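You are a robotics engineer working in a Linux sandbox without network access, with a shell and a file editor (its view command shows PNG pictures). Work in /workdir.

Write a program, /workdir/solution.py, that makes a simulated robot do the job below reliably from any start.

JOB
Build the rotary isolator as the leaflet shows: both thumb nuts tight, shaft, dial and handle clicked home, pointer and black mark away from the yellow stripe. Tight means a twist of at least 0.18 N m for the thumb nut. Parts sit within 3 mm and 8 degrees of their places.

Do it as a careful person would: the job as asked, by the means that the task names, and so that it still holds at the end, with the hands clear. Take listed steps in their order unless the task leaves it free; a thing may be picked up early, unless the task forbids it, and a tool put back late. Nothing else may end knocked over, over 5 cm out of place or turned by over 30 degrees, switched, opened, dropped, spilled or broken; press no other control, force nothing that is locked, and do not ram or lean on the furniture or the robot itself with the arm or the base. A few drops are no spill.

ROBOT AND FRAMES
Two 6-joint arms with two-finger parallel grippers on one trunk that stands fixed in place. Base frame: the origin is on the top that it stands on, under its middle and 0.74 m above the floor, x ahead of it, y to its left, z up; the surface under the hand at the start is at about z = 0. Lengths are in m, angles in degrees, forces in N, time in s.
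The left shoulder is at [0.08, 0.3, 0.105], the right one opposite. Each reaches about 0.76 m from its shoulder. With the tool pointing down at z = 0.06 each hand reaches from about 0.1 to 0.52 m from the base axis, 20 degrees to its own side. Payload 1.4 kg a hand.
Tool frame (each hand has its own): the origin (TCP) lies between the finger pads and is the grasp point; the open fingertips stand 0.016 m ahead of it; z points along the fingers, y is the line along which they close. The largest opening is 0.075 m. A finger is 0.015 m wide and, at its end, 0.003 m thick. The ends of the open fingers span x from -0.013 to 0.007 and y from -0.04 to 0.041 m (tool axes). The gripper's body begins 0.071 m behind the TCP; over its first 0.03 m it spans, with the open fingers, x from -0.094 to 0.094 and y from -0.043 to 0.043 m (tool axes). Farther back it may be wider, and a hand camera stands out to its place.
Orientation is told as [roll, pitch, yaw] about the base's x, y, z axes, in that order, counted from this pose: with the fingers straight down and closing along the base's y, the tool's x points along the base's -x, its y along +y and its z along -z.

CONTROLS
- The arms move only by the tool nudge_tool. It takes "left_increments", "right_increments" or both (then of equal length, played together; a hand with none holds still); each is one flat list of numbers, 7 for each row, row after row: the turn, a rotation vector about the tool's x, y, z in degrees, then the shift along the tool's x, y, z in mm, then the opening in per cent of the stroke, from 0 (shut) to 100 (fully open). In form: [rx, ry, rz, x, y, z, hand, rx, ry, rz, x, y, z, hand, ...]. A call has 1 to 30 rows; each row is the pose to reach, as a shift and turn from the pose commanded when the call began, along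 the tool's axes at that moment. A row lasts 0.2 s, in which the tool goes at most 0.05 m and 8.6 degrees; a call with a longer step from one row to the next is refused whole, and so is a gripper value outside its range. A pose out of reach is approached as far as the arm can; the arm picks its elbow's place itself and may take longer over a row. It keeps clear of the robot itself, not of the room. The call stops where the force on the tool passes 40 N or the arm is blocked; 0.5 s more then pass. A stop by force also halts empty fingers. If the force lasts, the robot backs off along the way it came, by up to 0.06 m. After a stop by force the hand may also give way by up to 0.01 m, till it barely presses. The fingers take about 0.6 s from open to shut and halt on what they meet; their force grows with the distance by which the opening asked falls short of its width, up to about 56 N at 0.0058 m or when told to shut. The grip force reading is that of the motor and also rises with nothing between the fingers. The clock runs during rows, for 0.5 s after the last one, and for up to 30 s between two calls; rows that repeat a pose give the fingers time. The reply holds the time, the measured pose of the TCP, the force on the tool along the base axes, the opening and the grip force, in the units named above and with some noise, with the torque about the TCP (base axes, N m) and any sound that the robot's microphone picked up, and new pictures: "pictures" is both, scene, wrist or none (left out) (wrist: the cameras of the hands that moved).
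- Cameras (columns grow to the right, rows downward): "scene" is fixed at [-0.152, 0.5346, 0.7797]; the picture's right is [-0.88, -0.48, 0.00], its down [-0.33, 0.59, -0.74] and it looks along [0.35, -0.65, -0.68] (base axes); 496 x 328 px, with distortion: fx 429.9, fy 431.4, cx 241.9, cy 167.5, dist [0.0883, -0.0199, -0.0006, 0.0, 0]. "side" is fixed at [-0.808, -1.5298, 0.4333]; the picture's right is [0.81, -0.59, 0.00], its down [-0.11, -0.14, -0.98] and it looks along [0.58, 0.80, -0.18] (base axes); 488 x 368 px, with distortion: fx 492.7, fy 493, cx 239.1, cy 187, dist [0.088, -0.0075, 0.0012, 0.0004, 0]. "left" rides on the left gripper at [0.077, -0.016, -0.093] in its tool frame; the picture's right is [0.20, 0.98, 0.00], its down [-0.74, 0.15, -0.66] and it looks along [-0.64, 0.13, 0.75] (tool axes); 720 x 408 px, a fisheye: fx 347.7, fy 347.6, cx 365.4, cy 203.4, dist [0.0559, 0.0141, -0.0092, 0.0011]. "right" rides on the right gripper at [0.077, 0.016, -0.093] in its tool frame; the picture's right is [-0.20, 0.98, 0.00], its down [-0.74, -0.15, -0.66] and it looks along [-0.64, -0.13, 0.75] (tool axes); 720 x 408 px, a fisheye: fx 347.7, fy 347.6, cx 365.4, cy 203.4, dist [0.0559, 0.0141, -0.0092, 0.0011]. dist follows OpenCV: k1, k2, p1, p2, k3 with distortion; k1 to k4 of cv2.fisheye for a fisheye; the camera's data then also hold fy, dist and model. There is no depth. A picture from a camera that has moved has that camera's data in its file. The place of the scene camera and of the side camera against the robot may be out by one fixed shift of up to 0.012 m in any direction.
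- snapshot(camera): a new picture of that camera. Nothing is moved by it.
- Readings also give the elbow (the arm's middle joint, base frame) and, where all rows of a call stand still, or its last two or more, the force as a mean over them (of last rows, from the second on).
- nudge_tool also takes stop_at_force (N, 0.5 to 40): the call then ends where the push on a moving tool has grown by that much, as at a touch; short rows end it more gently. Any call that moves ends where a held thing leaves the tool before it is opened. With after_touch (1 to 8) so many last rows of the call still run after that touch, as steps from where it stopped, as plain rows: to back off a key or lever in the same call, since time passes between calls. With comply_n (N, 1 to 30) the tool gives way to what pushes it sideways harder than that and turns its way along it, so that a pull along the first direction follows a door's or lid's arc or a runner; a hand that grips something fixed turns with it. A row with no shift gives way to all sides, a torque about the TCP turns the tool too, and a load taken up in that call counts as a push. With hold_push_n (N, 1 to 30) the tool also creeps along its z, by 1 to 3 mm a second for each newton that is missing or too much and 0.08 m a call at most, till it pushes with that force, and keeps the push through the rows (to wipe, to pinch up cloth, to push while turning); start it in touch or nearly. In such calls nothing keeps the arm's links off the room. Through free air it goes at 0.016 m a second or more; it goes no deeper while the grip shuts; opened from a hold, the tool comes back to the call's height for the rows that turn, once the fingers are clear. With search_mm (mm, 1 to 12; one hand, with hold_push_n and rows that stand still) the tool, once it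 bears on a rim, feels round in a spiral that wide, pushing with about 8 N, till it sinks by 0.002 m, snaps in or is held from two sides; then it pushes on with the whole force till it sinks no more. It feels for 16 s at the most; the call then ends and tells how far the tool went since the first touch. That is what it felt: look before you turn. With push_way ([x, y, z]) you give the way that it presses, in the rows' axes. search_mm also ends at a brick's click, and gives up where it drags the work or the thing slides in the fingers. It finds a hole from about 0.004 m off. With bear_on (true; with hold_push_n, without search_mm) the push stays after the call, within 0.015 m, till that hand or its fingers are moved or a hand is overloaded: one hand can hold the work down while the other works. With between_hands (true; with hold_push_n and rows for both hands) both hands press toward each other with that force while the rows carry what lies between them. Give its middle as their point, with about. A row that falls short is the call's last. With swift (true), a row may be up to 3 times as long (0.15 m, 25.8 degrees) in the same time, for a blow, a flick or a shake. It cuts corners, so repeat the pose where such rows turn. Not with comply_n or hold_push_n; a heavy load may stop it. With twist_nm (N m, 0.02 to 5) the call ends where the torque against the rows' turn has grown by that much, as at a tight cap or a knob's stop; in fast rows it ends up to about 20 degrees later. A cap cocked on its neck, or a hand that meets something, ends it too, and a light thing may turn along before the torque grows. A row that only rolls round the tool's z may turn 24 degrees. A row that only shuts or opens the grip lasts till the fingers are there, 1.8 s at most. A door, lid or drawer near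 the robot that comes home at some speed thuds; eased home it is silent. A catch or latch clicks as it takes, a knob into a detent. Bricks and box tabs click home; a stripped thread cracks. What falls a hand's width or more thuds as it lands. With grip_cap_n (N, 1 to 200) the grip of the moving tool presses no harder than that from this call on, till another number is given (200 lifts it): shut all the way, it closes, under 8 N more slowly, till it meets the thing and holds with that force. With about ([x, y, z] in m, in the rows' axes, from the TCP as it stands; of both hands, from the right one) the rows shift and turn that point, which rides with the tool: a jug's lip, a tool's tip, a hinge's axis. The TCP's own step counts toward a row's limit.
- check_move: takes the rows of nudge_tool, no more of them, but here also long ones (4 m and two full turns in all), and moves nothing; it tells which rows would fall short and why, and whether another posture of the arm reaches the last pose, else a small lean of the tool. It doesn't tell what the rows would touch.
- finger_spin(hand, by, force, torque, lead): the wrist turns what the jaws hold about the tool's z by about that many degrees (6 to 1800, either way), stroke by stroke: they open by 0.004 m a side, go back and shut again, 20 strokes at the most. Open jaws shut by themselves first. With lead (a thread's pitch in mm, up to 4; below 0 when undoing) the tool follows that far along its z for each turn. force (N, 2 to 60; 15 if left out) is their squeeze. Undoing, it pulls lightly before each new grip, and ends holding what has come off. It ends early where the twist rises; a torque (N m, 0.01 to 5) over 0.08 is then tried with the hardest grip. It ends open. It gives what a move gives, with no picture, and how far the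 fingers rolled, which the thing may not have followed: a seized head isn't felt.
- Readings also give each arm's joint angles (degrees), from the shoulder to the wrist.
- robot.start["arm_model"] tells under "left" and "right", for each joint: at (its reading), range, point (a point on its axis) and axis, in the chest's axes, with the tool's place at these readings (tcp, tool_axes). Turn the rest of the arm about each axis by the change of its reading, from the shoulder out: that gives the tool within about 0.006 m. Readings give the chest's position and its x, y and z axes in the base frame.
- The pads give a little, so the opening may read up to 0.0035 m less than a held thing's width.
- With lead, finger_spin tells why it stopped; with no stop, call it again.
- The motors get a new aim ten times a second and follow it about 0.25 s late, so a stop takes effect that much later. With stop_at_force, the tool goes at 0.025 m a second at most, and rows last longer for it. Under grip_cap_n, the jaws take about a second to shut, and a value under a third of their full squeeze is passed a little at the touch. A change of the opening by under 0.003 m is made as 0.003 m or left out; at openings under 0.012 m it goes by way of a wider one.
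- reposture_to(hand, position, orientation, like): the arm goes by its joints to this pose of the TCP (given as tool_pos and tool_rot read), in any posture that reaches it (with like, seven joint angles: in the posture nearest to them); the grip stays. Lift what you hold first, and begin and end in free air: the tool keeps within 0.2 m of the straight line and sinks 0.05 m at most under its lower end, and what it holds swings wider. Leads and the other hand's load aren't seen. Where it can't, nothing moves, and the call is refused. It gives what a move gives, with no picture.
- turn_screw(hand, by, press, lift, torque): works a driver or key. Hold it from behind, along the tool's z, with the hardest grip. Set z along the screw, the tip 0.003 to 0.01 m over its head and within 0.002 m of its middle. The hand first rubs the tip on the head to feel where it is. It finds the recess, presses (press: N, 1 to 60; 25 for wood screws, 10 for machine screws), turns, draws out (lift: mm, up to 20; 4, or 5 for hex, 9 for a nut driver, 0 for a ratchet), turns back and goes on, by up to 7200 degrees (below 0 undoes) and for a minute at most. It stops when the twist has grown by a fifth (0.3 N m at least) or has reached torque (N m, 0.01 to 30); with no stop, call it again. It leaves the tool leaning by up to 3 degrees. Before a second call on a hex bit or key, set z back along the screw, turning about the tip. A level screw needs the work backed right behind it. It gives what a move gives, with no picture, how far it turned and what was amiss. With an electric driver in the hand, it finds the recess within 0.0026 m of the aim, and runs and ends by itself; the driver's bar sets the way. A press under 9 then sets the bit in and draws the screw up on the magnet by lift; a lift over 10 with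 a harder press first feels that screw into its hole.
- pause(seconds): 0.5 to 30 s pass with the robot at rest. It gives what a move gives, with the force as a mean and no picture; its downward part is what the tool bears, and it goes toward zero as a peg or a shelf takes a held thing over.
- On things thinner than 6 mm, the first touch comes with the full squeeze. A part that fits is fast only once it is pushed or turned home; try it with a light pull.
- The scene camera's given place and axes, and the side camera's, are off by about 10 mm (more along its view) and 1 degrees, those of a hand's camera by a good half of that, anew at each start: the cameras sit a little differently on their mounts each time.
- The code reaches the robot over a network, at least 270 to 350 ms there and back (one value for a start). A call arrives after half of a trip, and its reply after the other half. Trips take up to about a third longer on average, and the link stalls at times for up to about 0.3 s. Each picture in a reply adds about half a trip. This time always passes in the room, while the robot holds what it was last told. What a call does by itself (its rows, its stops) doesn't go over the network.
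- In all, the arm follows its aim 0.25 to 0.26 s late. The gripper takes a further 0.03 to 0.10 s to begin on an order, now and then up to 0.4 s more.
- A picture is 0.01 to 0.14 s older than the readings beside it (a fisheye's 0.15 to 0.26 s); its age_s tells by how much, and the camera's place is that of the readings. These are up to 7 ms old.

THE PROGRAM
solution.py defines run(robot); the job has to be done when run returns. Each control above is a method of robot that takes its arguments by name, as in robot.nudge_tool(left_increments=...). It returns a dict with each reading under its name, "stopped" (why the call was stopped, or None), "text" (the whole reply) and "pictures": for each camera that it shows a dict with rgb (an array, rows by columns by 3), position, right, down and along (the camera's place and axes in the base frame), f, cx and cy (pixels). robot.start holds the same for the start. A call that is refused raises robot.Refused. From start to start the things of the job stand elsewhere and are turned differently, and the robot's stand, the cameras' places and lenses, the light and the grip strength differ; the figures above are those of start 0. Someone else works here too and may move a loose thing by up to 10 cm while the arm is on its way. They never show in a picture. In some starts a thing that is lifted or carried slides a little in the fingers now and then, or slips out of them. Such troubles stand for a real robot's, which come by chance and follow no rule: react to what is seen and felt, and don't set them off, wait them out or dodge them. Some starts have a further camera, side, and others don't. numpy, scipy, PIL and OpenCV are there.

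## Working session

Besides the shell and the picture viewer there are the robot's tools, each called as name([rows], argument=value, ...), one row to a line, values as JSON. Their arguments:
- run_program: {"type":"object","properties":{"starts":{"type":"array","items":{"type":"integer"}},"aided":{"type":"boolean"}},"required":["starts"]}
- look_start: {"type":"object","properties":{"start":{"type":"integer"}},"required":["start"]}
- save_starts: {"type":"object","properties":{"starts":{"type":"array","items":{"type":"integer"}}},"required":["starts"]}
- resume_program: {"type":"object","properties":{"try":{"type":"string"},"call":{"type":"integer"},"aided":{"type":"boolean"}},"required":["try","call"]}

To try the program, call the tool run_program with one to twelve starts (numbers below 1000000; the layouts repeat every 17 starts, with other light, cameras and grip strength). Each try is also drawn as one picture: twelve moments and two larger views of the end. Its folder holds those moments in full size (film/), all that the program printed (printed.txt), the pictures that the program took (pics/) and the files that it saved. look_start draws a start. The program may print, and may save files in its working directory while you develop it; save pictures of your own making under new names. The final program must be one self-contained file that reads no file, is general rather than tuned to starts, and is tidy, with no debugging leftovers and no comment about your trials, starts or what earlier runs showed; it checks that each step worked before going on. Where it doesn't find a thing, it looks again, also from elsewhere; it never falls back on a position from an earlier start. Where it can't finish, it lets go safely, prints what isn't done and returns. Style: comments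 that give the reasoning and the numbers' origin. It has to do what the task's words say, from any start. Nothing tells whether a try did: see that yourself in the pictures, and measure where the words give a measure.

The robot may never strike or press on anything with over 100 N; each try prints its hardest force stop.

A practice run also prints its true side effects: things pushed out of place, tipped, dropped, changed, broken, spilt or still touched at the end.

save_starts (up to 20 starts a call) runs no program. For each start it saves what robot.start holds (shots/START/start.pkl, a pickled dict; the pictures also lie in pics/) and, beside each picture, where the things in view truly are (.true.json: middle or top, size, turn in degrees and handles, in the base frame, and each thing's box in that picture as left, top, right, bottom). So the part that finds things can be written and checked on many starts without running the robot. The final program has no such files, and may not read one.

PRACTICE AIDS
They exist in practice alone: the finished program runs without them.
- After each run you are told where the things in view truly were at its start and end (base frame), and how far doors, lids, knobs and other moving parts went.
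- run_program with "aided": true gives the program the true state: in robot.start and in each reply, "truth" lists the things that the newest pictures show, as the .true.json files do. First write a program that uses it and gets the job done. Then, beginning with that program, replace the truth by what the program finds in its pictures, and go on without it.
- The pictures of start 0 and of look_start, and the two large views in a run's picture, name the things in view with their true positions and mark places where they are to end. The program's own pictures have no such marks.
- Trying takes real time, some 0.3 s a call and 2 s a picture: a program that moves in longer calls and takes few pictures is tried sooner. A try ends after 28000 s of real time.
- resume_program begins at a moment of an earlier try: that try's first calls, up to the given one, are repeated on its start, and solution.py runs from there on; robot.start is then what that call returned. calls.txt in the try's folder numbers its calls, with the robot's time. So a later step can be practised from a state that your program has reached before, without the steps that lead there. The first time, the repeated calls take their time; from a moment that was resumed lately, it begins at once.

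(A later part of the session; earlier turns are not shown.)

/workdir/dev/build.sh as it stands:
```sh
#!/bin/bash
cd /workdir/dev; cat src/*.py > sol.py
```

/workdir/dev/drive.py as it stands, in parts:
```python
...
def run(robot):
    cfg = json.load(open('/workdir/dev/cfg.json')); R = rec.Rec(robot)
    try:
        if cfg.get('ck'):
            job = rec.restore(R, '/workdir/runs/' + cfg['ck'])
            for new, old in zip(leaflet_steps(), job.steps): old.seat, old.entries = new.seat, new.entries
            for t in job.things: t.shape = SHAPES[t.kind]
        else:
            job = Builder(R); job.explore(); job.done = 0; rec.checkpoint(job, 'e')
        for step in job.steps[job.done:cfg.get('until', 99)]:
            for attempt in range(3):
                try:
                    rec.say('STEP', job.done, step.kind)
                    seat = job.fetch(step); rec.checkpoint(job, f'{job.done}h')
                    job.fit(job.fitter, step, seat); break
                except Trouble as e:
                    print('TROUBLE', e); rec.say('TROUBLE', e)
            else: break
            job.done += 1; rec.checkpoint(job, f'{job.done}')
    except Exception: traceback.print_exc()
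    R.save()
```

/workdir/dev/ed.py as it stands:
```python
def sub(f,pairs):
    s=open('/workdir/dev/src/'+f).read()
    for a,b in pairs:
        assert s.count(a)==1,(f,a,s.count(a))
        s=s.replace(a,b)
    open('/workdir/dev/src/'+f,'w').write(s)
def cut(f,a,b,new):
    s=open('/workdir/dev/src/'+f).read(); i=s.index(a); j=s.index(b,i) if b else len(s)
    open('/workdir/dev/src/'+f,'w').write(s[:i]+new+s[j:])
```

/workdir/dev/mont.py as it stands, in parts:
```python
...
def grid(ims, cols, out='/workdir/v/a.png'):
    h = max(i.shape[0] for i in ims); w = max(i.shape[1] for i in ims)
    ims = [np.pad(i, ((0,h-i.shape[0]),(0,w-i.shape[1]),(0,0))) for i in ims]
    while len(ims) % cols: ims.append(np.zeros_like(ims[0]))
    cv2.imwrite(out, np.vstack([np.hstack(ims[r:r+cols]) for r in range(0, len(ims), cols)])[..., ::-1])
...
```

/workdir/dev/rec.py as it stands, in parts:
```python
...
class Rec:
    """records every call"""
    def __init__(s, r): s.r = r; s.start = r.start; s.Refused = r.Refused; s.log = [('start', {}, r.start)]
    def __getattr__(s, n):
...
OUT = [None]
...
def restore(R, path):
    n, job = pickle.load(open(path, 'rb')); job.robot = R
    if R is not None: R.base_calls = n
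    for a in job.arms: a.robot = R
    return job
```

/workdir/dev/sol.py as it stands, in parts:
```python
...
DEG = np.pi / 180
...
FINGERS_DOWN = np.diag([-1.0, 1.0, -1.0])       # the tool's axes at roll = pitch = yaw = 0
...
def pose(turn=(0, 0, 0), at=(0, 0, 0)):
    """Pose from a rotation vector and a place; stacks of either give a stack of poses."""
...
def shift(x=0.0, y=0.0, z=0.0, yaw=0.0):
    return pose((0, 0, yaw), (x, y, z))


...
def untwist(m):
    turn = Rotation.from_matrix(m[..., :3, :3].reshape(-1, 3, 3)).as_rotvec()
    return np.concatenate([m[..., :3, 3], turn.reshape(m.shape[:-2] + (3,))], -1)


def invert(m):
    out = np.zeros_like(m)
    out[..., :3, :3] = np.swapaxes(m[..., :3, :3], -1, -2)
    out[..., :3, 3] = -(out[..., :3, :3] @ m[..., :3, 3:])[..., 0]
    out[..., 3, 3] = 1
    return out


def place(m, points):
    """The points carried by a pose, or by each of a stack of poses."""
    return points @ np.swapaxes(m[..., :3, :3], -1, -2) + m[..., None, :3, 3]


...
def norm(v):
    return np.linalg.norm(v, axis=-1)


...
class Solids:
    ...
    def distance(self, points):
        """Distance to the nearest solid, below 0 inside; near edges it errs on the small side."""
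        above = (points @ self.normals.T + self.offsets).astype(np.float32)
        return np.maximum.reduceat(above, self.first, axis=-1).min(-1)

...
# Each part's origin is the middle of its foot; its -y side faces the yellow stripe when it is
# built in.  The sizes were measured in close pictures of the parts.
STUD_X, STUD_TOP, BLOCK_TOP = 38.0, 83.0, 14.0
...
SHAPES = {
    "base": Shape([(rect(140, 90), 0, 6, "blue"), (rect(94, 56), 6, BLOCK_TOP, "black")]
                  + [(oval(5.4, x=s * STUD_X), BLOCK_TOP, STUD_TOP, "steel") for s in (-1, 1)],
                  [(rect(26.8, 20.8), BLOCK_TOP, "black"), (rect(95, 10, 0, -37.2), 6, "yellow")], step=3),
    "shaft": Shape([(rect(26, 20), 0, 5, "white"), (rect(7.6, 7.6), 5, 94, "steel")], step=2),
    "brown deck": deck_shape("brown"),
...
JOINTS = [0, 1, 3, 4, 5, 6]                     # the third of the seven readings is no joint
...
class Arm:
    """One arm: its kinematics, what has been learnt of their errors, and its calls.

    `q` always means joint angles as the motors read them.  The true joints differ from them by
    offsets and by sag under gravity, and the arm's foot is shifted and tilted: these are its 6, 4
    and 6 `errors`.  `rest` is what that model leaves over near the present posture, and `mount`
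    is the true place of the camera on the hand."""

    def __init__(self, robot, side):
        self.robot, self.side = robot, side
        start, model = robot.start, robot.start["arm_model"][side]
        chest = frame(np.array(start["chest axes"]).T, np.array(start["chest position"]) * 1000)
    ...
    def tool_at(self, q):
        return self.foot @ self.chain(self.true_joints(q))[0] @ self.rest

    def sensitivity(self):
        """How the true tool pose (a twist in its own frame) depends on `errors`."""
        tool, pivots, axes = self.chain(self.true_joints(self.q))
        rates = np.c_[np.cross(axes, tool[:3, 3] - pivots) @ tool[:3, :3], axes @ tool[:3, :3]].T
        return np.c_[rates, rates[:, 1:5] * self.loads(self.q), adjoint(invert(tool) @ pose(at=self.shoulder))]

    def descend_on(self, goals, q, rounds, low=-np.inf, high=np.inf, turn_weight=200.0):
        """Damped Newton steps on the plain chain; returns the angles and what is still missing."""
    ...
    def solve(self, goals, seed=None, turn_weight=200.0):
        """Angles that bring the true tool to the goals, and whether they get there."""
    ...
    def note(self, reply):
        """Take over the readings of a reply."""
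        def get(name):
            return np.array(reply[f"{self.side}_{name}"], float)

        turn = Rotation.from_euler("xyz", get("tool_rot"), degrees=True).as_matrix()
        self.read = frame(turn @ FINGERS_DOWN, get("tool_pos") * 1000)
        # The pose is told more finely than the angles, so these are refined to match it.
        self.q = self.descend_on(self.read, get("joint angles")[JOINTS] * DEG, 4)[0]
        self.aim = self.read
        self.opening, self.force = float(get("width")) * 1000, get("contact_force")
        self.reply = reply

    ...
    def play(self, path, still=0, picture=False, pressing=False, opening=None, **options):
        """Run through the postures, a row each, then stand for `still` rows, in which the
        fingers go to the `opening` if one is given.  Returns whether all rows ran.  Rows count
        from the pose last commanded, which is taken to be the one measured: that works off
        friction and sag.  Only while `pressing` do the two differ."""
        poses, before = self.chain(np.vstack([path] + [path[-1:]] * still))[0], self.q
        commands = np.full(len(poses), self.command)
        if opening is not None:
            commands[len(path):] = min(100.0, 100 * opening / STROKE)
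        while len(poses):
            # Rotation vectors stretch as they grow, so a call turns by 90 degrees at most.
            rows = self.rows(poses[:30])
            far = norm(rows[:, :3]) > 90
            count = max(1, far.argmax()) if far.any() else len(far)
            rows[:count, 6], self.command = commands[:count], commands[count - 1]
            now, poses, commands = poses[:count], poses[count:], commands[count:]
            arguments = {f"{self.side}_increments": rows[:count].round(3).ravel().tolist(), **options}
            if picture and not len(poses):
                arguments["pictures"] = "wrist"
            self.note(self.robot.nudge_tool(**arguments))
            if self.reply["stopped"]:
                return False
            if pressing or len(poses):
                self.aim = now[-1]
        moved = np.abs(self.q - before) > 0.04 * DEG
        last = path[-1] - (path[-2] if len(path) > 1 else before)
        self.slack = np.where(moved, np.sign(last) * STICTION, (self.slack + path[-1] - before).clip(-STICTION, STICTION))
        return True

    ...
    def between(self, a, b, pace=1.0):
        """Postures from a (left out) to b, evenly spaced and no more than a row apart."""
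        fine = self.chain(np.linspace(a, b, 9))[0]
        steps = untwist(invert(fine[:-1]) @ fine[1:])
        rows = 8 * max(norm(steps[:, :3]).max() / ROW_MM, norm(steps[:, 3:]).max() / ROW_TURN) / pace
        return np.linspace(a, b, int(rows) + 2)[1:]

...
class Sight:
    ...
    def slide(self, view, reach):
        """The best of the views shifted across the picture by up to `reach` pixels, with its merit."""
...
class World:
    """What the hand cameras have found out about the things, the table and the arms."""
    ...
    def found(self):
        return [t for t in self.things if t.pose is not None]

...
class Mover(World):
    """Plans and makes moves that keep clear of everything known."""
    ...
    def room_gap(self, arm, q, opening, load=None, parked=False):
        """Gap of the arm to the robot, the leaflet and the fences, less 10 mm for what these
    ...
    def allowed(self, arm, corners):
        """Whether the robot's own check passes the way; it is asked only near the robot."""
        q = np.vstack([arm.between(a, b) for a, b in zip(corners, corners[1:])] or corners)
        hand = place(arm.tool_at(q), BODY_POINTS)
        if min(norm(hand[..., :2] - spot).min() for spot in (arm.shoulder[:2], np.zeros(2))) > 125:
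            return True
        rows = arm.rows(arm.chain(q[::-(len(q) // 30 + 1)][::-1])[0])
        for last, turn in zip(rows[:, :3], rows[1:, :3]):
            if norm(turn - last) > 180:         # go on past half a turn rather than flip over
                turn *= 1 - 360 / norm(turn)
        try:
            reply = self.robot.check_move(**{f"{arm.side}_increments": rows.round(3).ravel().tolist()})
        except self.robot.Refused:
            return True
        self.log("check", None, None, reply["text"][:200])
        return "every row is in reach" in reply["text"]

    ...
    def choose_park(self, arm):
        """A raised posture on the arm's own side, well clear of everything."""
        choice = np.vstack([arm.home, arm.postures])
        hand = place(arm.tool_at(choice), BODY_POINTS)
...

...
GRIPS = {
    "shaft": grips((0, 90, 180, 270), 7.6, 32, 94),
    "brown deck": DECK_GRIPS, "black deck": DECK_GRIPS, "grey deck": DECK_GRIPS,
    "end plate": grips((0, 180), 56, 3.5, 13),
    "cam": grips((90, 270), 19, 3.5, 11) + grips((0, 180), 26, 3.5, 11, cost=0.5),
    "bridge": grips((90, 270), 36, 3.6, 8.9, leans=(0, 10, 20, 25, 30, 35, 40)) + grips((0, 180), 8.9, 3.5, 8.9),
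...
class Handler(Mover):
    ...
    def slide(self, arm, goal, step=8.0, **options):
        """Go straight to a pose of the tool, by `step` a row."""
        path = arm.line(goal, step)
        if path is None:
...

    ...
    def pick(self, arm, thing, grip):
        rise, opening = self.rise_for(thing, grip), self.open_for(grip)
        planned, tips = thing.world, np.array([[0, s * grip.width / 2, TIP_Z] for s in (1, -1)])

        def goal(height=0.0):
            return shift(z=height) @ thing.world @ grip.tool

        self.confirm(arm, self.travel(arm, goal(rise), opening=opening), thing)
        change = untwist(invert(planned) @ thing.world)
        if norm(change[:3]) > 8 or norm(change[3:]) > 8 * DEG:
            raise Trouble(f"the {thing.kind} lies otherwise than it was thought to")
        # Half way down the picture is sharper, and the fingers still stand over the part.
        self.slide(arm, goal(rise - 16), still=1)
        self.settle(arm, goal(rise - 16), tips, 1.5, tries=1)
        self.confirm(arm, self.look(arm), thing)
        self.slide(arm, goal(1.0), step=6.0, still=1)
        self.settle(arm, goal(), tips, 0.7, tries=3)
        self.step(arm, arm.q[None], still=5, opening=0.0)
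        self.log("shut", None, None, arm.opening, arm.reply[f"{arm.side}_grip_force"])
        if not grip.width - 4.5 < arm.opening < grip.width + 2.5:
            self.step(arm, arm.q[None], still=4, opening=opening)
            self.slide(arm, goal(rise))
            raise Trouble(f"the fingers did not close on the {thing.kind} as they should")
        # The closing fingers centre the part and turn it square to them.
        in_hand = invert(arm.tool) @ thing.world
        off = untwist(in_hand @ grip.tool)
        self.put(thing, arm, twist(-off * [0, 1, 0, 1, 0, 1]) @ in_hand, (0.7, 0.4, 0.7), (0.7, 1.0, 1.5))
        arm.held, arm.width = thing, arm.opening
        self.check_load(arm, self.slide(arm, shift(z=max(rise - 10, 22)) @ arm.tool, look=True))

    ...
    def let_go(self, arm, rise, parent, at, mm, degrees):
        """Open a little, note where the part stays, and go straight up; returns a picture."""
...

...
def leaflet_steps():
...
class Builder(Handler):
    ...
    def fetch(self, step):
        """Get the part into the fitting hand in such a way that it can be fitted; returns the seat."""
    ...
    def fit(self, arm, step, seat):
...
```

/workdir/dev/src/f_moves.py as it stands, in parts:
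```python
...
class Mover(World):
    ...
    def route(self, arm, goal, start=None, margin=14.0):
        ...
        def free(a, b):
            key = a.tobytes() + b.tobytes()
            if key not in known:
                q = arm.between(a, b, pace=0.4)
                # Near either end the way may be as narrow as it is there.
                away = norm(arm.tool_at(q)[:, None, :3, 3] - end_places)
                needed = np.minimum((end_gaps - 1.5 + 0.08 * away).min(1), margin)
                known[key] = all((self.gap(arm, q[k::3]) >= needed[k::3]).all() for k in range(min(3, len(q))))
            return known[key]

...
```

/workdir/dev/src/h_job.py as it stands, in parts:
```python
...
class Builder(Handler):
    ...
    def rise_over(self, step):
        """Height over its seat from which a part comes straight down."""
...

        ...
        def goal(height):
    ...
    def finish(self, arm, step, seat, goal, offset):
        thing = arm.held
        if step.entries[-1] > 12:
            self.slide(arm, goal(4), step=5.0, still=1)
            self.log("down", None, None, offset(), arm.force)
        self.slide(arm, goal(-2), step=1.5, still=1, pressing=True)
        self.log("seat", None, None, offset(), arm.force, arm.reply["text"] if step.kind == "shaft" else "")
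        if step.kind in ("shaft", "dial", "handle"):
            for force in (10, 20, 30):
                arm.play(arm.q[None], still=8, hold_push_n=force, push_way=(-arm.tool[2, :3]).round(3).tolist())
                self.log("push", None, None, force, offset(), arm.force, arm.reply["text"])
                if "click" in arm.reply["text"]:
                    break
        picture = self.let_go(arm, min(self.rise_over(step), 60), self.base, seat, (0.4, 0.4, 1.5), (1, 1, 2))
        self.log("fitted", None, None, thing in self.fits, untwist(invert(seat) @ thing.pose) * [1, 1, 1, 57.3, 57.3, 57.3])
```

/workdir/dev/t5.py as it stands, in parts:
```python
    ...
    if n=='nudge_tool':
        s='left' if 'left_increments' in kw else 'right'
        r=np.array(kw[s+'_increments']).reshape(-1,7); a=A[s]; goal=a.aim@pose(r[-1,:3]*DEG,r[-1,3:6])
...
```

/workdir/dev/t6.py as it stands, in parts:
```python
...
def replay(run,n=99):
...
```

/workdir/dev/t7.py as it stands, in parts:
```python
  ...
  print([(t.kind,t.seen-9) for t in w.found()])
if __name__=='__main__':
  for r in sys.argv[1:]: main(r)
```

```bash
cd /workdir/dev; sed -i "s/s.Refused = r.Refused; s.log/s.Refused = r.Refused; s.base_calls = 0; s.log/" rec.py
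cat > fake.py <<'E'
"""a kinematic stand-in for the robot with perfect sight, to test the planning from a checkpoint"""
import sys, time, pickle, traceback, rec, sol
from sol import *
class Fake:
    class Refused(Exception): pass
    def __init__(s, job): s.job = job; s.cmd = {}; s.calls = 0; s.pics = 0; s.rows = 0; s.log = []; s.base_calls = 0
    def check_move(s, **k): return {'text': 'every row is in reach'}
    def reply(s, a, T, q, width):
        p = a.side + '_'; j = np.zeros(7); j[JOINTS] = q / DEG
        return {p + 'tool_pos': T[:3, 3] / 1000, p + 'tool_rot': Rotation.from_matrix(T[:3, :3] @ FINGERS_DOWN).as_euler('xyz', degrees=True), p + 'joint angles': j,
                p + 'width': width / 1000, p + 'contact_force': [0, 0, 0], p + 'grip_force': 0, p + 'moment': [0, 0, 0], 'stopped': None, 'text': 'click', 'pictures': {a.side: None}}
    def nudge_tool(s, **k):
        a = s.job.arms['left_increments' in k]; r = np.array(k[a.side + '_increments']).reshape(-1, 7); s.calls += 1; s.rows += len(r); s.pics += 'pictures' in k
        assert len(r) <= 30
        d = np.diff(np.vstack([np.zeros(7), r]), axis=0)
        assert norm(d[:, 3:6]).max() <= 50 and np.where(norm(d[:, :2]) + norm(d[:, 3:5]) < 1e-2, norm(d[:, :3]) / 24, norm(d[:, :3]) / 8.6).max() <= 1, d
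        C = s.cmd.get(a.side, a.read); q = a.q
        for x in r: T = C @ pose(x[:3] * DEG, x[3:6]); q, m = a.descend_on(T, q, 6)
        s.cmd[a.side] = T; w = r[-1, 6] * 0.75
        if w == 0:
            if a.held: w = a.width
            else:
                tool = a.tool_at(q); t = min(s.job.found(), key=lambda t: t.shape.distance(place(invert(t.world) @ tool, np.array([[0, 0, 14.]])))[0])
                w = min(GRIPS.get(t.kind, GRIPS['cam']), key=lambda g: norm(untwist(invert(t.world @ g.tool) @ tool) * [1, 1, 1, 50, 50, 50])).width - 1.5
        return s.reply(a, T, q, w)
def take_in(self, arm, data): self.fits = {t: None for t in self.found()}
def fake(path):
    job = rec.restore(None, path); R = Fake(job); job.robot = R
    for a in job.arms: a.robot = R
    for new, old in zip(leaflet_steps(), job.steps): old.__dict__.update({k: v for k, v in new.__dict__.items() if k != 'thing'})
    for t in job.things: t.shape = SHAPES[t.kind]
    World.take_in = take_in; World.search = World.glimpse = lambda *a, **k: None
    return job, R
if __name__ == '__main__':
  for path in sys.argv[1:]:
    job, R = fake('/workdir/runs/' + path); rec.OUT[0] = open('/tmp/fake.txt', 'w'); t0 = time.time(); out = []
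    for step in job.steps[job.done:]:
        c = R.calls
        try: job.fit(job.fitter, step, job.fetch(step)); out.append(f'{step.kind[:5]}:{R.calls - c}')
        except Trouble as e: out.append(f'{step.kind} TROUBLE {e}'); break
    print(path, ' '.join(out), f'| {R.calls} calls {R.pics} pics {R.rows} rows {time.time() - t0:.0f} s')
E
mkdir -p ../runs/fake2; cd ../runs/fake2; python - <<'E'
import sys; sys.path.insert(0,'/workdir/dev')
import os,rec,t6,pickle
from sol import *
os.chdir('/workdir/dev'); t6.Mover=Builder
w=t6.replay('010_start2'); w.surveyed=True; w.done=0
for a in w.arms: w.choose_park(a); a.robot=None
w.robot=None; w.fits={}
pickle.dump((31,w),open('/workdir/runs/010_start2/ck_e.pkl','wb'))
E
cd /workdir/dev; python fake.py 010_start2/ck_e.pkl; grep -E "^(move|fetch)" /tmp/fake.txt
```

```text
010_start2 16 pics 18 s
 shift [ -1.  -19.4] turn -3.6 scale 0.995 missing []
   base:0/-0(9) shaft:0/-1(6) brown:1/-0(3) black:1/0(4) grey :2/0(2) end p:0/-0(7) dial:1/-0(10) handl:1/-0(5) cam:0/-0(4) cam:1/-0(5) cam:0/-0(5) bridg:0/0(9) bridg:0/-0(8) bridg:0/-1(8) nut:1/-0(5) nut:0/-3(7)
   leaflet middle 575 -85 yaw -88
010_start2/ck_e.pkl shaft:18 brown:20 cam:16 bridge TROUBLE the right arm finds no free way | 54 calls 19 pics 374 rows 3 s
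fetch  shaft (0.0, 90, 0) 1.08
fetch  brown deck (-37, 0, 0) 1.14
fetch  cam (0.0, 90, 0) 2.55
fetch  bridge (0.0, 270, 30) 2.76
```

```bash
cd /workdir/dev; cat > t10.py <<'E'
from fake import *
job,R=fake('/workdir/runs/'+sys.argv[1]); rec.OUT[0]=open('/tmp/fake.txt','w')
orig=Mover.route
def route(self,arm,goal,*a,**k):
    r=orig(self,arm,goal,*a,**k)
    if r is None:
        e=np.array([arm.q,goal]); print('FAILED',e/DEG,arm.tool_at(e)[:,:3,3],self.gap(arm,e),arm.opening)
        for h in (25,55,90,130):
            q=np.array([arm.solve(shift(z=h)@arm.tool_at(x),x,turn_weight=20.)[0] for x in e]); print(h,(q/DEG).round().tolist(),self.gap(arm,q),self.room_gap(arm,q,arm.opening))
            p=arm.between(q[0],q[1]); print('   ',self.gap(arm,p).round())
    return r
Mover.route=route
try:
  for step in job.steps[job.done:]: job.fit(job.fitter, step, job.fetch(step))
except Trouble as e: print(e)
E
python t10.py 010_start2/ck_e.pkl
```

```text
FAILED [[ 29.28  12.75  97.03  72.86  93.14  25.62]
 [-16.76 -13.87 135.99  61.79 124.81  89.11]] [[ 285.26 -124.66   97.26]
 [ 224.59 -390.23   46.55]] [ 7.62 16.1 ] 23.49975
25 [[29.0, 12.0, 92.0, 78.0, 93.0, 26.0], [-17.0, -15.0, 131.0, 68.0, 125.0, 89.0]] [ 7.84 30.  ] [87.29 89.84]
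    [ 1. 16. 14. 16. 28. 30. 30. 30. 30. 30. 30. 30. 30. 30. 30. 30.]
55 [[29.0, 13.0, 84.0, 85.0, 93.0, 25.0], [-17.0, -16.0, 125.0, 75.0, 125.0, 89.0]] [30. 30.] [83.51 89.84]
    [30. 27. 30. 30. 30. 30. 30. 30. 30. 30. 30. 30. 30. 30. 30. 30.]
90 [[29.0, 14.0, 75.0, 86.0, 93.0, 25.0], [-17.0, -16.0, 117.0, 83.0, 125.0, 89.0]] [30. 30.] [89.83 89.84]
    [30. 30. 30. 30. 30. 30. 30. 30. 30. 30. 30. 30. 30. 30. 30. 30.]
130 [[29.0, 16.0, 62.0, 86.0, 93.0, 25.0], [-18.0, -20.0, 110.0, 86.0, 123.0, 84.0]] [30. 30.] [91.95 91.9 ]
    [30. 30. 30. 30. 30. 30. 30. 30. 30. 30. 30. 30. 30. 30. 30.]
the right arm finds no free way
```

```bash
cd /workdir/dev; python - <<'E'
from ed import *
sub('f_moves.py',[("0.08 * away).min(1), margin)","0.1 * np.maximum(away - 30, 0)).min(1), margin)")])
sub('h_job.py',[("        picture = self.let_go(arm, min(self.rise_over(step), 60), self.base, seat, (0.4, 0.4, 1.5), (1, 1, 2))\n","        clear = goal(self.rise_over(step))\n        picture = self.let_go(arm, 22, self.base, seat, (0.4, 0.4, 1.5), (1, 1, 2))\n        self.slide(arm, clear, step=12.0)\n")])
E
./build.sh; python t10.py 010_start2/ck_e.pkl;  python fake.py 010_start2/ck_e.pkl; grep -E "^(move|fetch)" /tmp/fake.txt
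```

```text
010_start2/ck_e.pkl shaft:19 brown:21 cam:17 bridg:17 black:20 cam:17 bridg:15 grey :33 cam:16 bridg:15 end p:20 nut:16 nut:18 dial:21 handl:18 | 283 calls 100 pics 1671 rows 19 s
fetch  shaft (0.0, 90, 0) 1.08
fetch  brown deck (-37, 0, 0) 1.14
fetch  cam (0.0, 90, 0) 2.55
fetch  bridge (0.0, 270, 30) 2.76
fetch  black deck (-37, 0, 10) 1.35
fetch  cam (0.0, 270, 30) 3.07
fetch  bridge (0.0, 90, 20) 2.19
fetch  grey deck (37, 180, 0) inf
move  grey deck left (37, 180, 0) 2.25 [133.  65.] -33.31
fetch  grey deck (37, 180, 0) 1.1
fetch  cam (0.0, 90, 0) 1.64
fetch  bridge (0.0, 90, 20) 2.28
fetch  end plate (0.0, 180, 0) 0.98
fetch  nut (0.0, 180, 0) 1.22
fetch  nut (0.0, 90, 0) 1.2
fetch  dial (0.0, 0, 0) 1.2
fetch  handle (0.0, 0, 0) 2.4
```

```bash
cd /workdir/dev; echo '{"ck":"010_start2/ck_e.pkl","until":4}' > cfg.json
```

```text
(no output)
```

resume_program(try="010_start2", call=31)

```text
start 2: the program ran to its end; ended at 186 s after 40 calls; force stops 0; side effects: is deck1 is still touched; picture: runs/011_start2/film.png
truly, at the start (base frame, m): contact deck middle [0.221, 0.074, 0.008], turned 133.0 degrees; contact bridge middle [0.216, -0.414, 0.005], turned 161.0 degrees; switch cam middle [0.405, -0.19, 0.006], turned -103.0 degrees; contact deck middle [0.358, -0.005, 0.008], turned -144.0 degrees; contact bridge middle [0.296, -0.477, 0.005], turned -156.0 degrees; switch cam middle [0.106, -0.2, 0.006], turned -140.0 degrees; contact deck middle [0.185, 0.213, 0.008], turned 38.0 degrees; contact bridge middle [0.253, -0.573, 0.005], turned -95.0 degrees; switch cam middle [0.145, -0.35, 0.006], turned -179.0 degrees; end plate middle [0.148, -0.105, 0.007], turned -103.0 degrees; square shaft middle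 [0.222, -0.043, 0.047], turned -123.0 degrees; thumb nut middle [0.164, -0.564, 0.007], turned 39.0 degrees; thumb nut middle [0.412, -0.257, 0.007], turned 59.0 degrees; dial plate middle [0.291, -0.317, 0.012], turned -157.0 degrees; switch handle middle [0.405, -0.447, 0.015], turned 124.0 degrees; isolator base middle [0.295, -0.15, 0.042], turned -90.0 degrees
truly, at the end (base frame, m): contact deck middle [0.297, -0.149, 0.121], turned -90.0 degrees; contact bridge middle [0.216, -0.414, 0.005], turned 161.0 degrees; switch cam middle [0.405, -0.19, 0.006], turned -103.0 degrees; contact deck middle [0.358, -0.005, 0.008], turned -144.0 degrees; contact bridge middle [0.296, -0.477, 0.005], turned -156.0 degrees; switch cam middle [0.106, -0.2, 0.006], turned -140.0 degrees; contact deck middle [0.185, 0.213, 0.008], turned 38.0 degrees; contact bridge middle [0.253, -0.573, 0.005], turned -95.0 degrees; switch cam middle [0.145, -0.35, 0.006], turned -179.0 degrees; end plate middle [0.148, -0.105, 0.007], turned -103.0 degrees; square shaft middle [0.295, -0.15, 0.057], turned -90.0 degrees; thumb nut middle [0.164, -0.564, 0.007], turned 39.0 degrees; thumb nut middle [0.412, -0.257, 0.007], turned 59.0 degrees; dial plate middle [0.291, -0.317, 0.012], turned -157.0 degrees; switch handle middle [0.405, -0.447, 0.015], turned 124.0 degrees; isolator base middle [0.295, -0.15, 0.042], turned -90.0 degrees
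ck 0h 42; ck 1 56; ck 1h 66; TROUBLE the base can't be made out
ck 1h 69; TROUBLE the base can't be made out
ck 1h 70; TROUBLE the base can't be made out
```

```bash
cd /workdir/runs/011_start2; grep -v "^  new" dev.txt | cut -c1-330 | head -120; tail -3 calls.txt; ls pics | tr '\n' ' '
```

```text
STEP 0 shaft
fetch  shaft (0.0, 90, 0) 1.08
check  every row is in reach
  base           r m=0.73 e=0.72 b=0.75 k=0.72 n=158 r=304 2.4 0.53
  black deck     r m=0.72 e=0.68 b=0.80 k=0.68 n=464 r=294 5.69 1.0
  end plate      r m=0.85 e=0.89 b=0.89 k=0.71 n=411 r=249 5.15 0.97
  shaft          r m=0.77 e=0.69 b=0.93 k=0.75 n=214 r=234 1.65 1.0
  bridge         r m=0.78 e=0.78 b=0.69 k=0.89 n=146 r=485 7.24 1.0
  cam            r m=0.70 e=0.84 b=0.64 k=0.42 n=152 r=386 2.61 1.0
  cam            r m=0.75 e=0.90 b=0.57 k=0.65 n=152 r=312 3.93 1.0
  cam            r m=0.71 e=0.88 b=0.59 k=0.45 n=150 r=427 2.32 1.0
settle  1.05 [-0.72  0.72 -0.63 -0.01  0.06  0.15]
  base           r m=0.73 e=0.74 b=0.74 k=0.70 n=131 r=292 4.1 0.42
  black deck     r m=0.74 e=0.69 b=0.81 k=0.74 n=464 r=281 4.13 1.0
  end plate      r m=0.85 e=0.89 b=0.88 k=0.71 n=423 r=239 3.49 0.99
  shaft          r m=0.77 e=0.66 b=0.96 k=0.77 n=226 r=220 1.54 1.0
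  bridge         r m=0.77 e=0.75 b=0.68 k=0.93 n=146 r=479 2.52 1.0
  cam            r m=0.70 e=0.86 b=0.61 k=0.43 n=152 r=375 1.85 1.0
  cam            r m=0.73 e=0.87 b=0.53 k=0.70 n=152 r=304 1.98 1.0
  cam            r m=0.71 e=0.88 b=0.59 k=0.46 n=150 r=421 1.64 1.0
settle  1.02 [ 0.   -0.23 -2.48  0.    0.13  0.25]
settle  0.46 [-0.21  0.3   0.73 -0.01  0.12  0.15]
shut  7.0 50.2
  shaft          r m=0.78 e=0.68 b=0.96 k=0.76 n=105 r=160 1.89 0.49
  base           r m=0.81 e=0.74 b=0.87 k=0.87 n=127 r=292 6.11 0.41
  black deck     r m=0.74 e=0.70 b=0.85 k=0.69 n=464 r=280 5.54 1.0
  end plate      r m=0.85 e=0.89 b=0.88 k=0.70 n=423 r=239 7.1 0.99
  dial           r m=0.85 e=0.88 b=0.94 k=0.61 n=156 r=410 2.59 0.78
  bridge         r m=0.75 e=0.74 b=0.68 k=0.89 n=146 r=480 0.71 1.0
  cam            r m=0.74 e=0.90 b=0.48 k=0.72 n=152 r=305 0.36 1.0
  cam            r m=0.72 e=0.88 b=0.64 k=0.42 n=150 r=422 1.24 1.0
held  [  -0.16   -0.29   47.78 -127.19 -126.86    0.71]
CHECKPOINT 0h 42
check  every row is in reach
  shaft          r m=0.75 e=0.66 b=0.91 k=0.73 n=114 r=159 2.49 0.46
  base           r m=0.82 e=0.71 b=0.89 k=0.98 n=252 r=249 1.33 0.87
  black deck     r m=0.80 e=0.73 b=0.93 k=0.78 n=400 r=304 1.11 1.0
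  dial           r m=0.90 e=0.93 b=0.99 k=0.66 n=180 r=311 3.5 1.0
  handle         r m=0.75 e=0.79 b=0.84 k=0.48 n=221 r=440 1.44 1.0
  bridge         r m=0.86 e=0.90 b=0.74 k=0.93 n=146 r=429 0.61 1.0
  bridge         r m=0.87 e=0.85 b=0.81 k=0.98 n=146 r=371 0.62 1.0
  nut            r m=0.77 e=0.85 b=0.75 k=0.60 n=122 r=333 1.34 1.0
held  [  -0.09   -0.2    47.84 -127.37 -126.31    0.54]
settle  2.21 [ 1.75  0.97 -0.02 -0.13  0.11  0.26]
settle  0.99 [-0.52 -0.71  1.07  0.07  0.15 -0.14]
settle  1.81 [-0.57 -0.03 -4.21  0.06 -0.03 -0.33]
settle  0.5 [-0.54 -0.12  0.2   0.07  0.17 -0.23]
  shaft          r m=0.77 e=0.66 b=0.96 k=0.77 n=116 r=160 2.42 0.5
  base           r m=0.82 e=0.70 b=0.92 k=0.98 n=264 r=173 2.17 0.93
  black deck     r m=0.76 e=0.71 b=0.94 k=0.60 n=379 r=245 1.43 1.0
  dial           r m=0.87 e=0.91 b=0.99 k=0.62 n=194 r=253 3.12 1.0
  handle         r m=0.78 e=0.83 b=0.86 k=0.52 n=221 r=399 1.46 1.0
  nut            r m=0.76 e=0.90 b=0.67 k=0.54 n=86 r=279 0.34 0.7
held  [  -0.04   -0.21   47.99 -127.26 -126.2     0.75]
settle  0.35 [-0.02 -0.06 -0.06  0.06  0.26 -0.43]
entry  6.0 [-0.91  0.31  3.02  0.17 -0.05  0.24] [1.5 0.5 1.3]
seat  [-0.24  0.81  1.85  0.18 -0.15  0.24] [ 2.   0.3 13.5] clock: 142.8
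left_tool_pos: [0.3986, 0.2973, 0.1312]
left_tool_rot: [0.6, -0.2, -0.3]
left_contact_force: [-0.3, 0.5, -0.2]
left_moment: [0.0, 0.02, -0.02]
left_width: 0.0749
left_grip_force: 0.0
left_joint angles: [0.7, 24.9, 0.0, 72.7, 82.2, 90.6, 0.4]
left_elbow: [0.191, 0.2982, 0.345]
right_tool_pos: [0.3, -0.156, 0.0587]
right_tool_rot: [-3.9, 0.1, 3.4]
right_contact_force: [2.0, 0.3, 13.5]
right_moment: [-0.01, -0.03, 0.0]
right_width: 0.007
right_grip_force: 49.6
right_joint angles: [29.1, 13.7, 0.0, 104.5, 63.5, 93.5, 25.8]
right_elbow: [0.132, -0.2599, 0.3619]
right joints allow a turn about the tool's z of: [90.0, -150.0]
chest position: [0.0, -0.0001, 0.1052]
chest axes: [[1.0, 0.0, 0.0001], [0.0, 1.0, -0.0001], [-0.0001, 0.0001, 1.0]]
push  10 [ 0.05  0.91  2.18  0.18 -0.24  0.25] [ 2.  -0.6 10.2] clock: 145.4
left_tool_pos: [0.3986, 0.2973, 0.1311]
left_tool_rot: [0.6, -0.2, -0.3]
left_contact_force: [-0.7, -0.5, -0.1]
left_mean force: [-0.7, 0.0, 0.04]
left_moment: [0.02, 0.02, 0.0]
left_width: 0.0749
left_grip_force: 0.0
left_joint angles: [0.7, 24.9, 0.0, 72.7, 82.2, 90.6, 0.4]
left_elbow: [0.191, 0.2982, 0.345]
right_tool_pos: [0.2999, -0.1558, 0.059]
right_tool_rot: [-3.8, 0.1, 3.4]
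right_contact_force: [2.0, -0.6, 10.2]
right_mean force: [1.82, 0.58, 9.56]
right_moment: [0.02, -0.04, -0.01]
right_width: 0.007
right_grip_force: 49.9
right_joint angles: [29.1, 13.6, 0.0, 104.5, 63.5, 93.4, 25.7]
right_elbow: [0.132, -0.2599, 0.3619]
right joints allow a turn about the tool's z of: [90.0, -150.0]
chest position: [0.0, -0.0001, 0.1052]
chest axes: [[1.0, 0.0, 0.0001], [0.0, 1.0, -0.0001], [-0.0001, 0.0001, 1.0]]
push  20 [ 0.46  0.98  0.38  0.09 -0.55  0.16] [ 3.8  0.8 21.4] clock: 148.0
left_tool_pos: [0.3986, 0.2973, 0.1311]
left_tool_rot: [0.5, -0.2, -0.3]
left_contact_force: [0.0, -0.3, -1.0]
left_mean force: [-0.6, -0.11, -0.06]
left_moment: [0.04, 0.03, -0.04]
left_width: 0.0749
left_grip_force: 0.1
left_joint angles: [0.7, 24.9, 0.0, 72.7, 82.2, 90.5, 0.4]
left_elbow: [0.191, 0.2982, 0.345]
right_tool_pos: [0.2997, -0.1556, 0.0571]
right_tool_rot: [-3.5, 0.0, 3.3]
right_contact_force: [3.8, 0.8, 21.4]
right_mean force: [2.78, 0.7, 18.82]
right_moment: [-0.2, 0.04, -0.02]
right_width: 0.007
right_grip_force: 50.3
right_joint angles: [29.0, 13.5, 0.0, 105.1, 62.9, 93.1, 25.7]
right_elbow: [0.1311, -0.2599, 0.3621]
right joints allow a turn about the tool's z of: [90.0, -150.0]
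chest position: [0.0, -0.0001, 0.1052]
chest axes: [[1.0, 0.0, 0.0002], [0.0, 1.0, -0.0001], [-0.0002, 0.0001, 1.0]]
69 181.9 s nudge_tool
70 184.0 s nudge_tool
71 186.1 s nudge_tool
046_left.json 046_left.png 053_right.json 053_right.png 055_right.json 055_right.png 061_right.json 061_right.png 063_right.json 063_right.png 068_right.json 068_right.png 077_right.json 077_right.png 080_right.json 080_right.png 083_right.json 083_right.png 090_right.json 090_right.png 094_right.json 094_right.png 095_right.json 095_right.png 097_right.json 097_right.png 
```

```bash
cd /workdir/runs/011_start2; grep -vE "^(  new|left_|right_|chest|right joints)" dev.txt | awk '/^push  20/{p=1} p' | grep -vE "^  (black|dial|handle|bridge|cam|nut|end|grey)" | cut -c1-200; python - <<'E'
import pickle
L=pickle.load(open('log.pkl','rb'))
print([k for k in L[24][2] if not k.startswith(('left','chest'))])
E
```

```text
push  20 [ 0.46  0.98  0.38  0.09 -0.55  0.16] [ 3.8  0.8 21.4] clock: 148.0
heard: snap
push  30 [-0.75  3.16 -2.72  0.38 -0.54  0.06] [ 4.5  1.1 29.2] clock: 150.6
  base           r m=0.73 e=0.67 b=0.90 k=0.63 n=268 r=172 6.1 0.94
  shaft          r m=0.83 e=0.76 b=0.97 k=0.77 n=180 r=165 1.46 0.73
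fitted  True [ 0.06 -0.11  0.3   1.02 -0.1   0.04]
CHECKPOINT 1 56
STEP 1 brown deck
fetch  brown deck (-37, 0, 0) 1.13
  base           r m=0.79 e=0.81 b=0.85 k=0.68 n=115 r=311 1.89 0.37
  brown deck     r m=0.80 e=0.69 b=0.85 k=0.99 n=277 r=148 6.83 0.71
settle  2.06 [-1.46  0.95 -2.45 -0.19 -0.06  0.  ]
settle  2.3 [ 1.45 -1.77  0.48  0.04 -0.16 -0.07]
  base           r m=0.75 e=0.71 b=0.84 k=0.68 n=98 r=308 1.43 0.32
  brown deck     r m=0.80 e=0.71 b=0.82 k=0.99 n=310 r=134 9.26 0.83
settle  1.2 [ 0.64  0.7  -1.68 -0.27 -0.13  0.13]
settle  0.82 [0.37 0.48 1.23 0.12 0.05 0.26]
settle  0.8 [ 0.48  0.53  0.75  0.02 -0.04  0.15]
settle  0.9 [-0.45  0.65  0.51  0.01 -0.04  0.25]
shut  55.8 49.6
  brown deck     r m=0.74 e=0.63 b=0.81 k=0.91 n=310 r=120 6.59 0.8
held  [  35.73    0.01   20.47 -179.74   -0.25   -0.41]
CHECKPOINT 1h 66
check  every row is in reach
  brown deck     r m=0.71 e=0.55 b=0.87 k=0.84 n=311 r=119 10.93 0.81
held  [  35.9     0.17   20.09 -179.74   -0.11    0.32]
TROUBLE the base can't be made out
STEP 1 brown deck
CHECKPOINT 1h 69
  brown deck     r m=0.72 e=0.59 b=0.87 k=0.84 n=309 r=120 3.05 0.8
held  [  35.84    0.12   20.16 -179.75    0.03    0.15]
TROUBLE the base can't be made out
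STEP 1 brown deck
CHECKPOINT 1h 70
  brown deck     r m=0.73 e=0.61 b=0.87 k=0.82 n=309 r=120 2.01 0.8
held  [  35.81    0.09   20.21 -179.76    0.11    0.02]
TROUBLE the base can't be made out
['stopped', 'text', 'clock', 'right_tool_pos', 'right_tool_rot', 'right_contact_force', 'right_mean force', 'right_moment', 'right_width', 'right_grip_force', 'right_joint angles', 'right_elbow', "right joints allow a turn about the tool's z of", 'pictures']
```

```bash
cd /workdir/dev; cat > show.py <<'E'
"""show.py run idx,idx [crop x0,y0,x1,y1] [scale]: the program's wrist pictures by order (negative from the end), turned upright"""
import sys,pickle,cv2,numpy as np,mont
L=pickle.load(open(f'/workdir/runs/{sys.argv[1]}/log.pkl','rb'))
P=[p['rgb'] for n,k,o in L[1:] for c,p in (o.get('pictures') or {}).items()]
ims=[P[int(i)][::-1,::-1] for i in sys.argv[2].split(',')]
if len(sys.argv)>3: x0,y0,x1,y1=map(int,sys.argv[3].split(',')); ims=[i[y0:y1,x0:x1] for i in ims]
if len(sys.argv)>4: s=float(sys.argv[4]); ims=[cv2.resize(i,None,fx=s,fy=s,interpolation=cv2.INTER_CUBIC) for i in ims]
mont.grid(ims,max(1,min(len(ims),1500//ims[0].shape[1]))); print(len(P))
E
python show.py 011_start2 4,5,8,9
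```

```text
12
```

View /workdir/v/a.png

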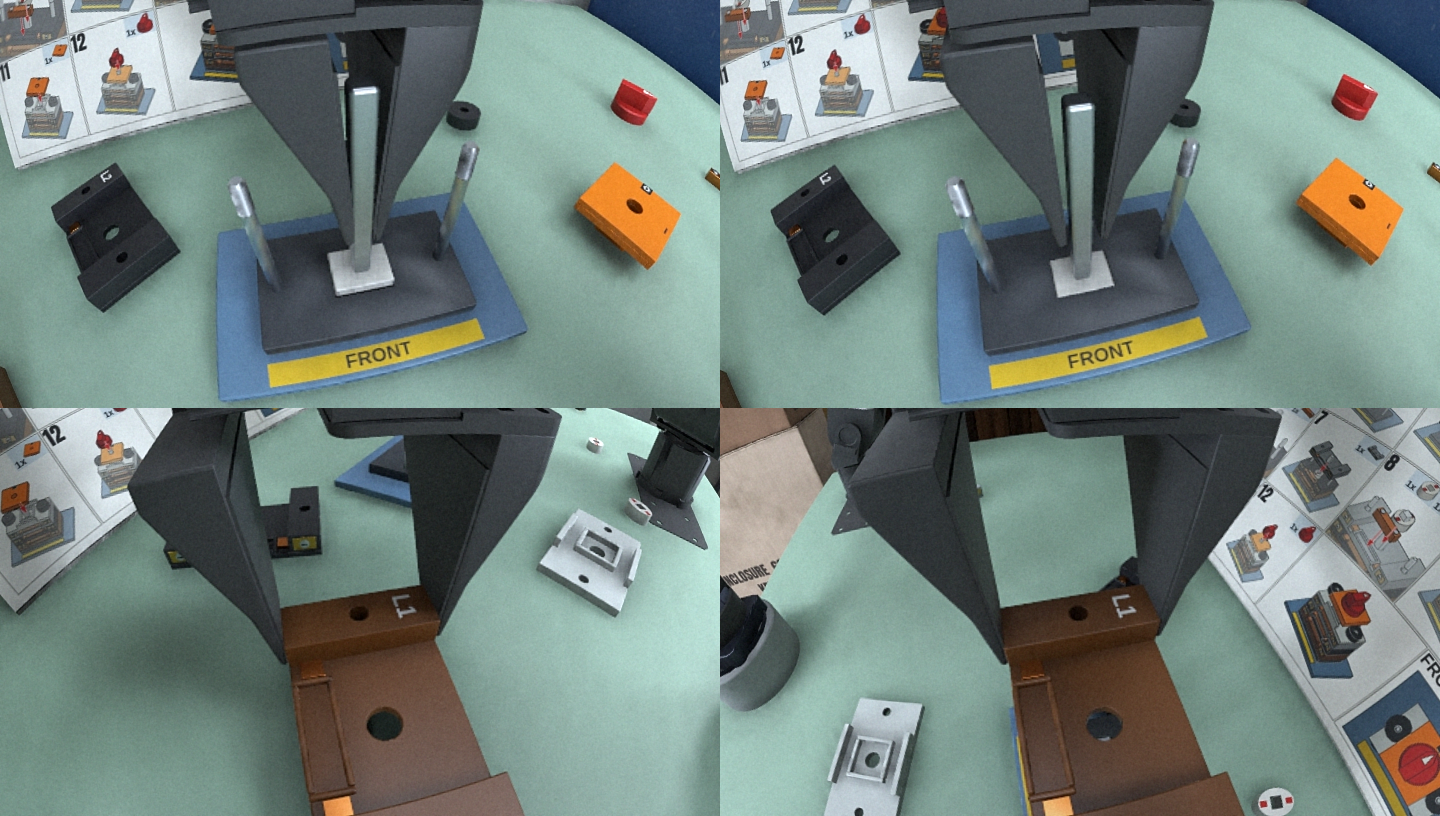

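```bash
cat > /workdir/solution.py <<'E'
import sys; sys.path.insert(0, '/workdir/dev')
import rec, pickle
from sol import *
def run(robot):
    R = rec.Rec(robot); a = Arm(R, 'right'); rng = np.random.default_rng(0); out = []
    q0 = np.array([8, 12, 85, 82, 93, 25]) * DEG
    a.play(a.between(a.q, q0), still=2); a.play(q0[None], still=2, pressing=True)
    down = a.solve(shift(z=-5) @ a.tool_at(q0), q0)[0] - q0
    s = np.array([1, np.sign(down[1]), np.sign(down[2]), np.sign(down[3]), 1, 1])
    for mode, (d, n) in enumerate([(0.8, 2), (1.2, 4), (1.2, 1)]):
        for k in range(9):
            t = q0 + rng.uniform(-.3, .3, 6) * DEG; b = t - s * d * DEG
            a.play(np.vstack([b, b, np.linspace(b, t, n + 1)[1:]]), still=1, pressing=True); q1 = a.q
            q2 = q1
            if k % 3 == 0: a.play(t[None], still=1, pressing=True); q2 = a.q
            a.play(np.linspace(t, t + down, 5)[1:], still=1, pressing=True)
            out.append((mode, (q1 - t) / DEG, (q2 - q1) / DEG, (a.q - t - down) / DEG))
    pickle.dump((out, down / DEG, a.sensitivity()[:, :6] * DEG), open('fr.pkl', 'wb'))
E
```

```text
(no output)
```

run_program(starts=[2])

```text
start 2: the program ran to its end; ended at 112 s after 65 calls; force stops 0; side effects: none; picture: runs/012_start2/film.png
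truly, at the start (base frame, m): contact deck middle [0.221, 0.074, 0.008], turned 133.0 degrees; contact bridge middle [0.216, -0.414, 0.005], turned 161.0 degrees; switch cam middle [0.405, -0.19, 0.006], turned -103.0 degrees; contact deck middle [0.358, -0.005, 0.008], turned -144.0 degrees; contact bridge middle [0.296, -0.477, 0.005], turned -156.0 degrees; switch cam middle [0.106, -0.2, 0.006], turned -140.0 degrees; contact deck middle [0.185, 0.213, 0.008], turned 38.0 degrees; contact bridge middle [0.253, -0.573, 0.005], turned -95.0 degrees; switch cam middle [0.145, -0.35, 0.006], turned -179.0 degrees; end plate middle [0.148, -0.105, 0.007], turned -103.0 degrees; square shaft middle [0.222, -0.043, 0.047], turned -123.0 degrees; thumb nut middle [0.164, -0.564, 0.007], turned 39.0 degrees; thumb nut middle [0.412, -0.257, 0.007], turned 59.0 degrees; dial plate middle [0.291, -0.317, 0.012], turned -157.0 degrees; switch handle middle [0.405, -0.447, 0.015], turned 124.0 degrees; isolator base middle [0.295, -0.15, 0.042], turned -90.0 degrees
truly, at the end (base frame, m): contact deck middle [0.221, 0.074, 0.008], turned 133.0 degrees; contact bridge middle [0.216, -0.414, 0.005], turned 161.0 degrees; switch cam middle [0.405, -0.19, 0.006], turned -103.0 degrees; contact deck middle [0.358, -0.005, 0.008], turned -144.0 degrees; contact bridge middle [0.296, -0.477, 0.005], turned -156.0 degrees; switch cam middle [0.106, -0.2, 0.006], turned -140.0 degrees; contact deck middle [0.185, 0.213, 0.008], turned 38.0 degrees; contact bridge middle [0.253, -0.573, 0.005], turned -95.0 degrees; switch cam middle [0.145, -0.35, 0.006], turned -179.0 degrees; end plate middle [0.148, -0.105, 0.007], turned -103.0 degrees; square shaft middle [0.222, -0.043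, 0.047], turned -123.0 degrees; thumb nut middle [0.164, -0.564, 0.007], turned 39.0 degrees; thumb nut middle [0.412, -0.257, 0.007], turned 59.0 degrees; dial plate middle [0.291, -0.317, 0.012], turned -157.0 degrees; switch handle middle [0.405, -0.447, 0.015], turned 124.0 degrees; isolator base middle [0.295, -0.15, 0.042], turned -90.0 degrees
```

```bash
cd /workdir/runs/012*; python - <<'E'
import pickle,numpy as np
np.set_printoptions(linewidth=200,suppress=True,precision=2)
out,down,J=pickle.load(open('fr.pkl','rb')); print(down); print(J[:3])
for m in range(3):
    a=np.array([o[1] for o in out if o[0]==m]); c=np.array([o[2] for o in out if o[0]==m])[::3]; b=np.array([o[3] for o in out if o[0]==m])
    print(m,'mean',a.mean(0),'sd',a.std(0),'tcp sd',(a@J[:3].T).std(0)); print('  creep',np.abs(c).max(0)); print('  after descent mean',b.mean(0),'sd',b.std(0),'tcp sd',(b@J[:3].T).std(0),'shift',((b-a)@J[:3].T).mean(0),((b-a)@J[:3].T).std(0))
for o in out[9:18]: print(o[1],o[3])
E
```

```text
[-0.   -0.12  1.29 -1.17 -0.   -0.  ]
[[ 2.28 -0.47  3.58  3.79 -1.24 -0.  ]
 [ 4.41  0.49 -1.48 -1.83 -2.62  0.77]
 [-0.26  4.63  3.69 -0.69  0.33  0.  ]]
0 mean [ 0.06 -0.45  0.82  0.    0.03  0.41] sd [0.08 0.15 0.23 0.15 0.11 0.12] tcp sd [0.64 0.37 0.32]
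  creep [0.01 0.03 0.03 0.01 0.   0.01]
  after descent mean [ 0.09 -0.43  0.67  0.29  0.04  0.44] sd [0.08 0.08 0.12 0.13 0.12 0.12] tcp sd [0.33 0.34 0.36] shift [ 0.62 -0.13 -0.7 ] [0.57 0.41 0.33]
1 mean [-0.01 -0.51  0.88  0.1  -0.08  0.15] sd [0.14 0.19 0.29 0.18 0.09 0.14] tcp sd [0.5  0.64 0.5 ]
  creep [0. 0. 0. 0. 0. 0.]
  after descent mean [ 0.03 -0.53  0.76  0.21 -0.05  0.2 ] sd [0.11 0.12 0.18 0.16 0.11 0.13] tcp sd [0.28 0.39 0.49] shift [ 0.08  0.13 -0.59] [0.53 0.4  0.74]
2 mean [-0.02 -0.52  0.81  0.14 -0.13  0.17] sd [0.13 0.21 0.21 0.08 0.09 0.16] tcp sd [1.01 0.52 0.35]
  creep [0.02 0.01 0.03 0.03 0.   0.02]
  after descent mean [-0.03 -0.52  0.75  0.31 -0.09  0.22] sd [0.09 0.15 0.21 0.17 0.11 0.15] tcp sd [0.5  0.38 0.33] shift [ 0.36 -0.3  -0.33] [0.98 0.66 0.39]
[-0.02 -0.49  0.9  -0.01  0.    0.28] [ 0.08 -0.61  0.93  0.08  0.    0.28]
[ 0.   -0.46  0.78  0.23 -0.18 -0.14] [ 0.12 -0.39  0.72  0.27 -0.09 -0.02]
[ 0.24 -0.17  0.52  0.34  0.09  0.34] [ 0.18 -0.33  0.43  0.41  0.17  0.38]
[ 0.15 -0.22  0.32  0.39  0.05  0.15] [ 0.15 -0.38  0.58  0.38  0.    0.15]
[-0.24 -0.7   1.11 -0.14 -0.08  0.19] [-0.04 -0.58  1.01 -0.11  0.01  0.29]
[-0.12 -0.74  1.11  0.05 -0.09  0.22] [-0.04 -0.68  0.95  0.06 -0.05  0.3 ]
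[-0.12 -0.56  0.8   0.17 -0.13 -0.01] [-0.12 -0.58  0.79  0.29 -0.17  0.  ]
[ 0.06 -0.7   1.21 -0.12 -0.17  0.15] [ 0.07 -0.62  0.68  0.24 -0.13  0.16]
[-0.06 -0.55  1.12 -0.03 -0.16  0.2 ] [-0.12 -0.59  0.74  0.26 -0.21  0.23]
```

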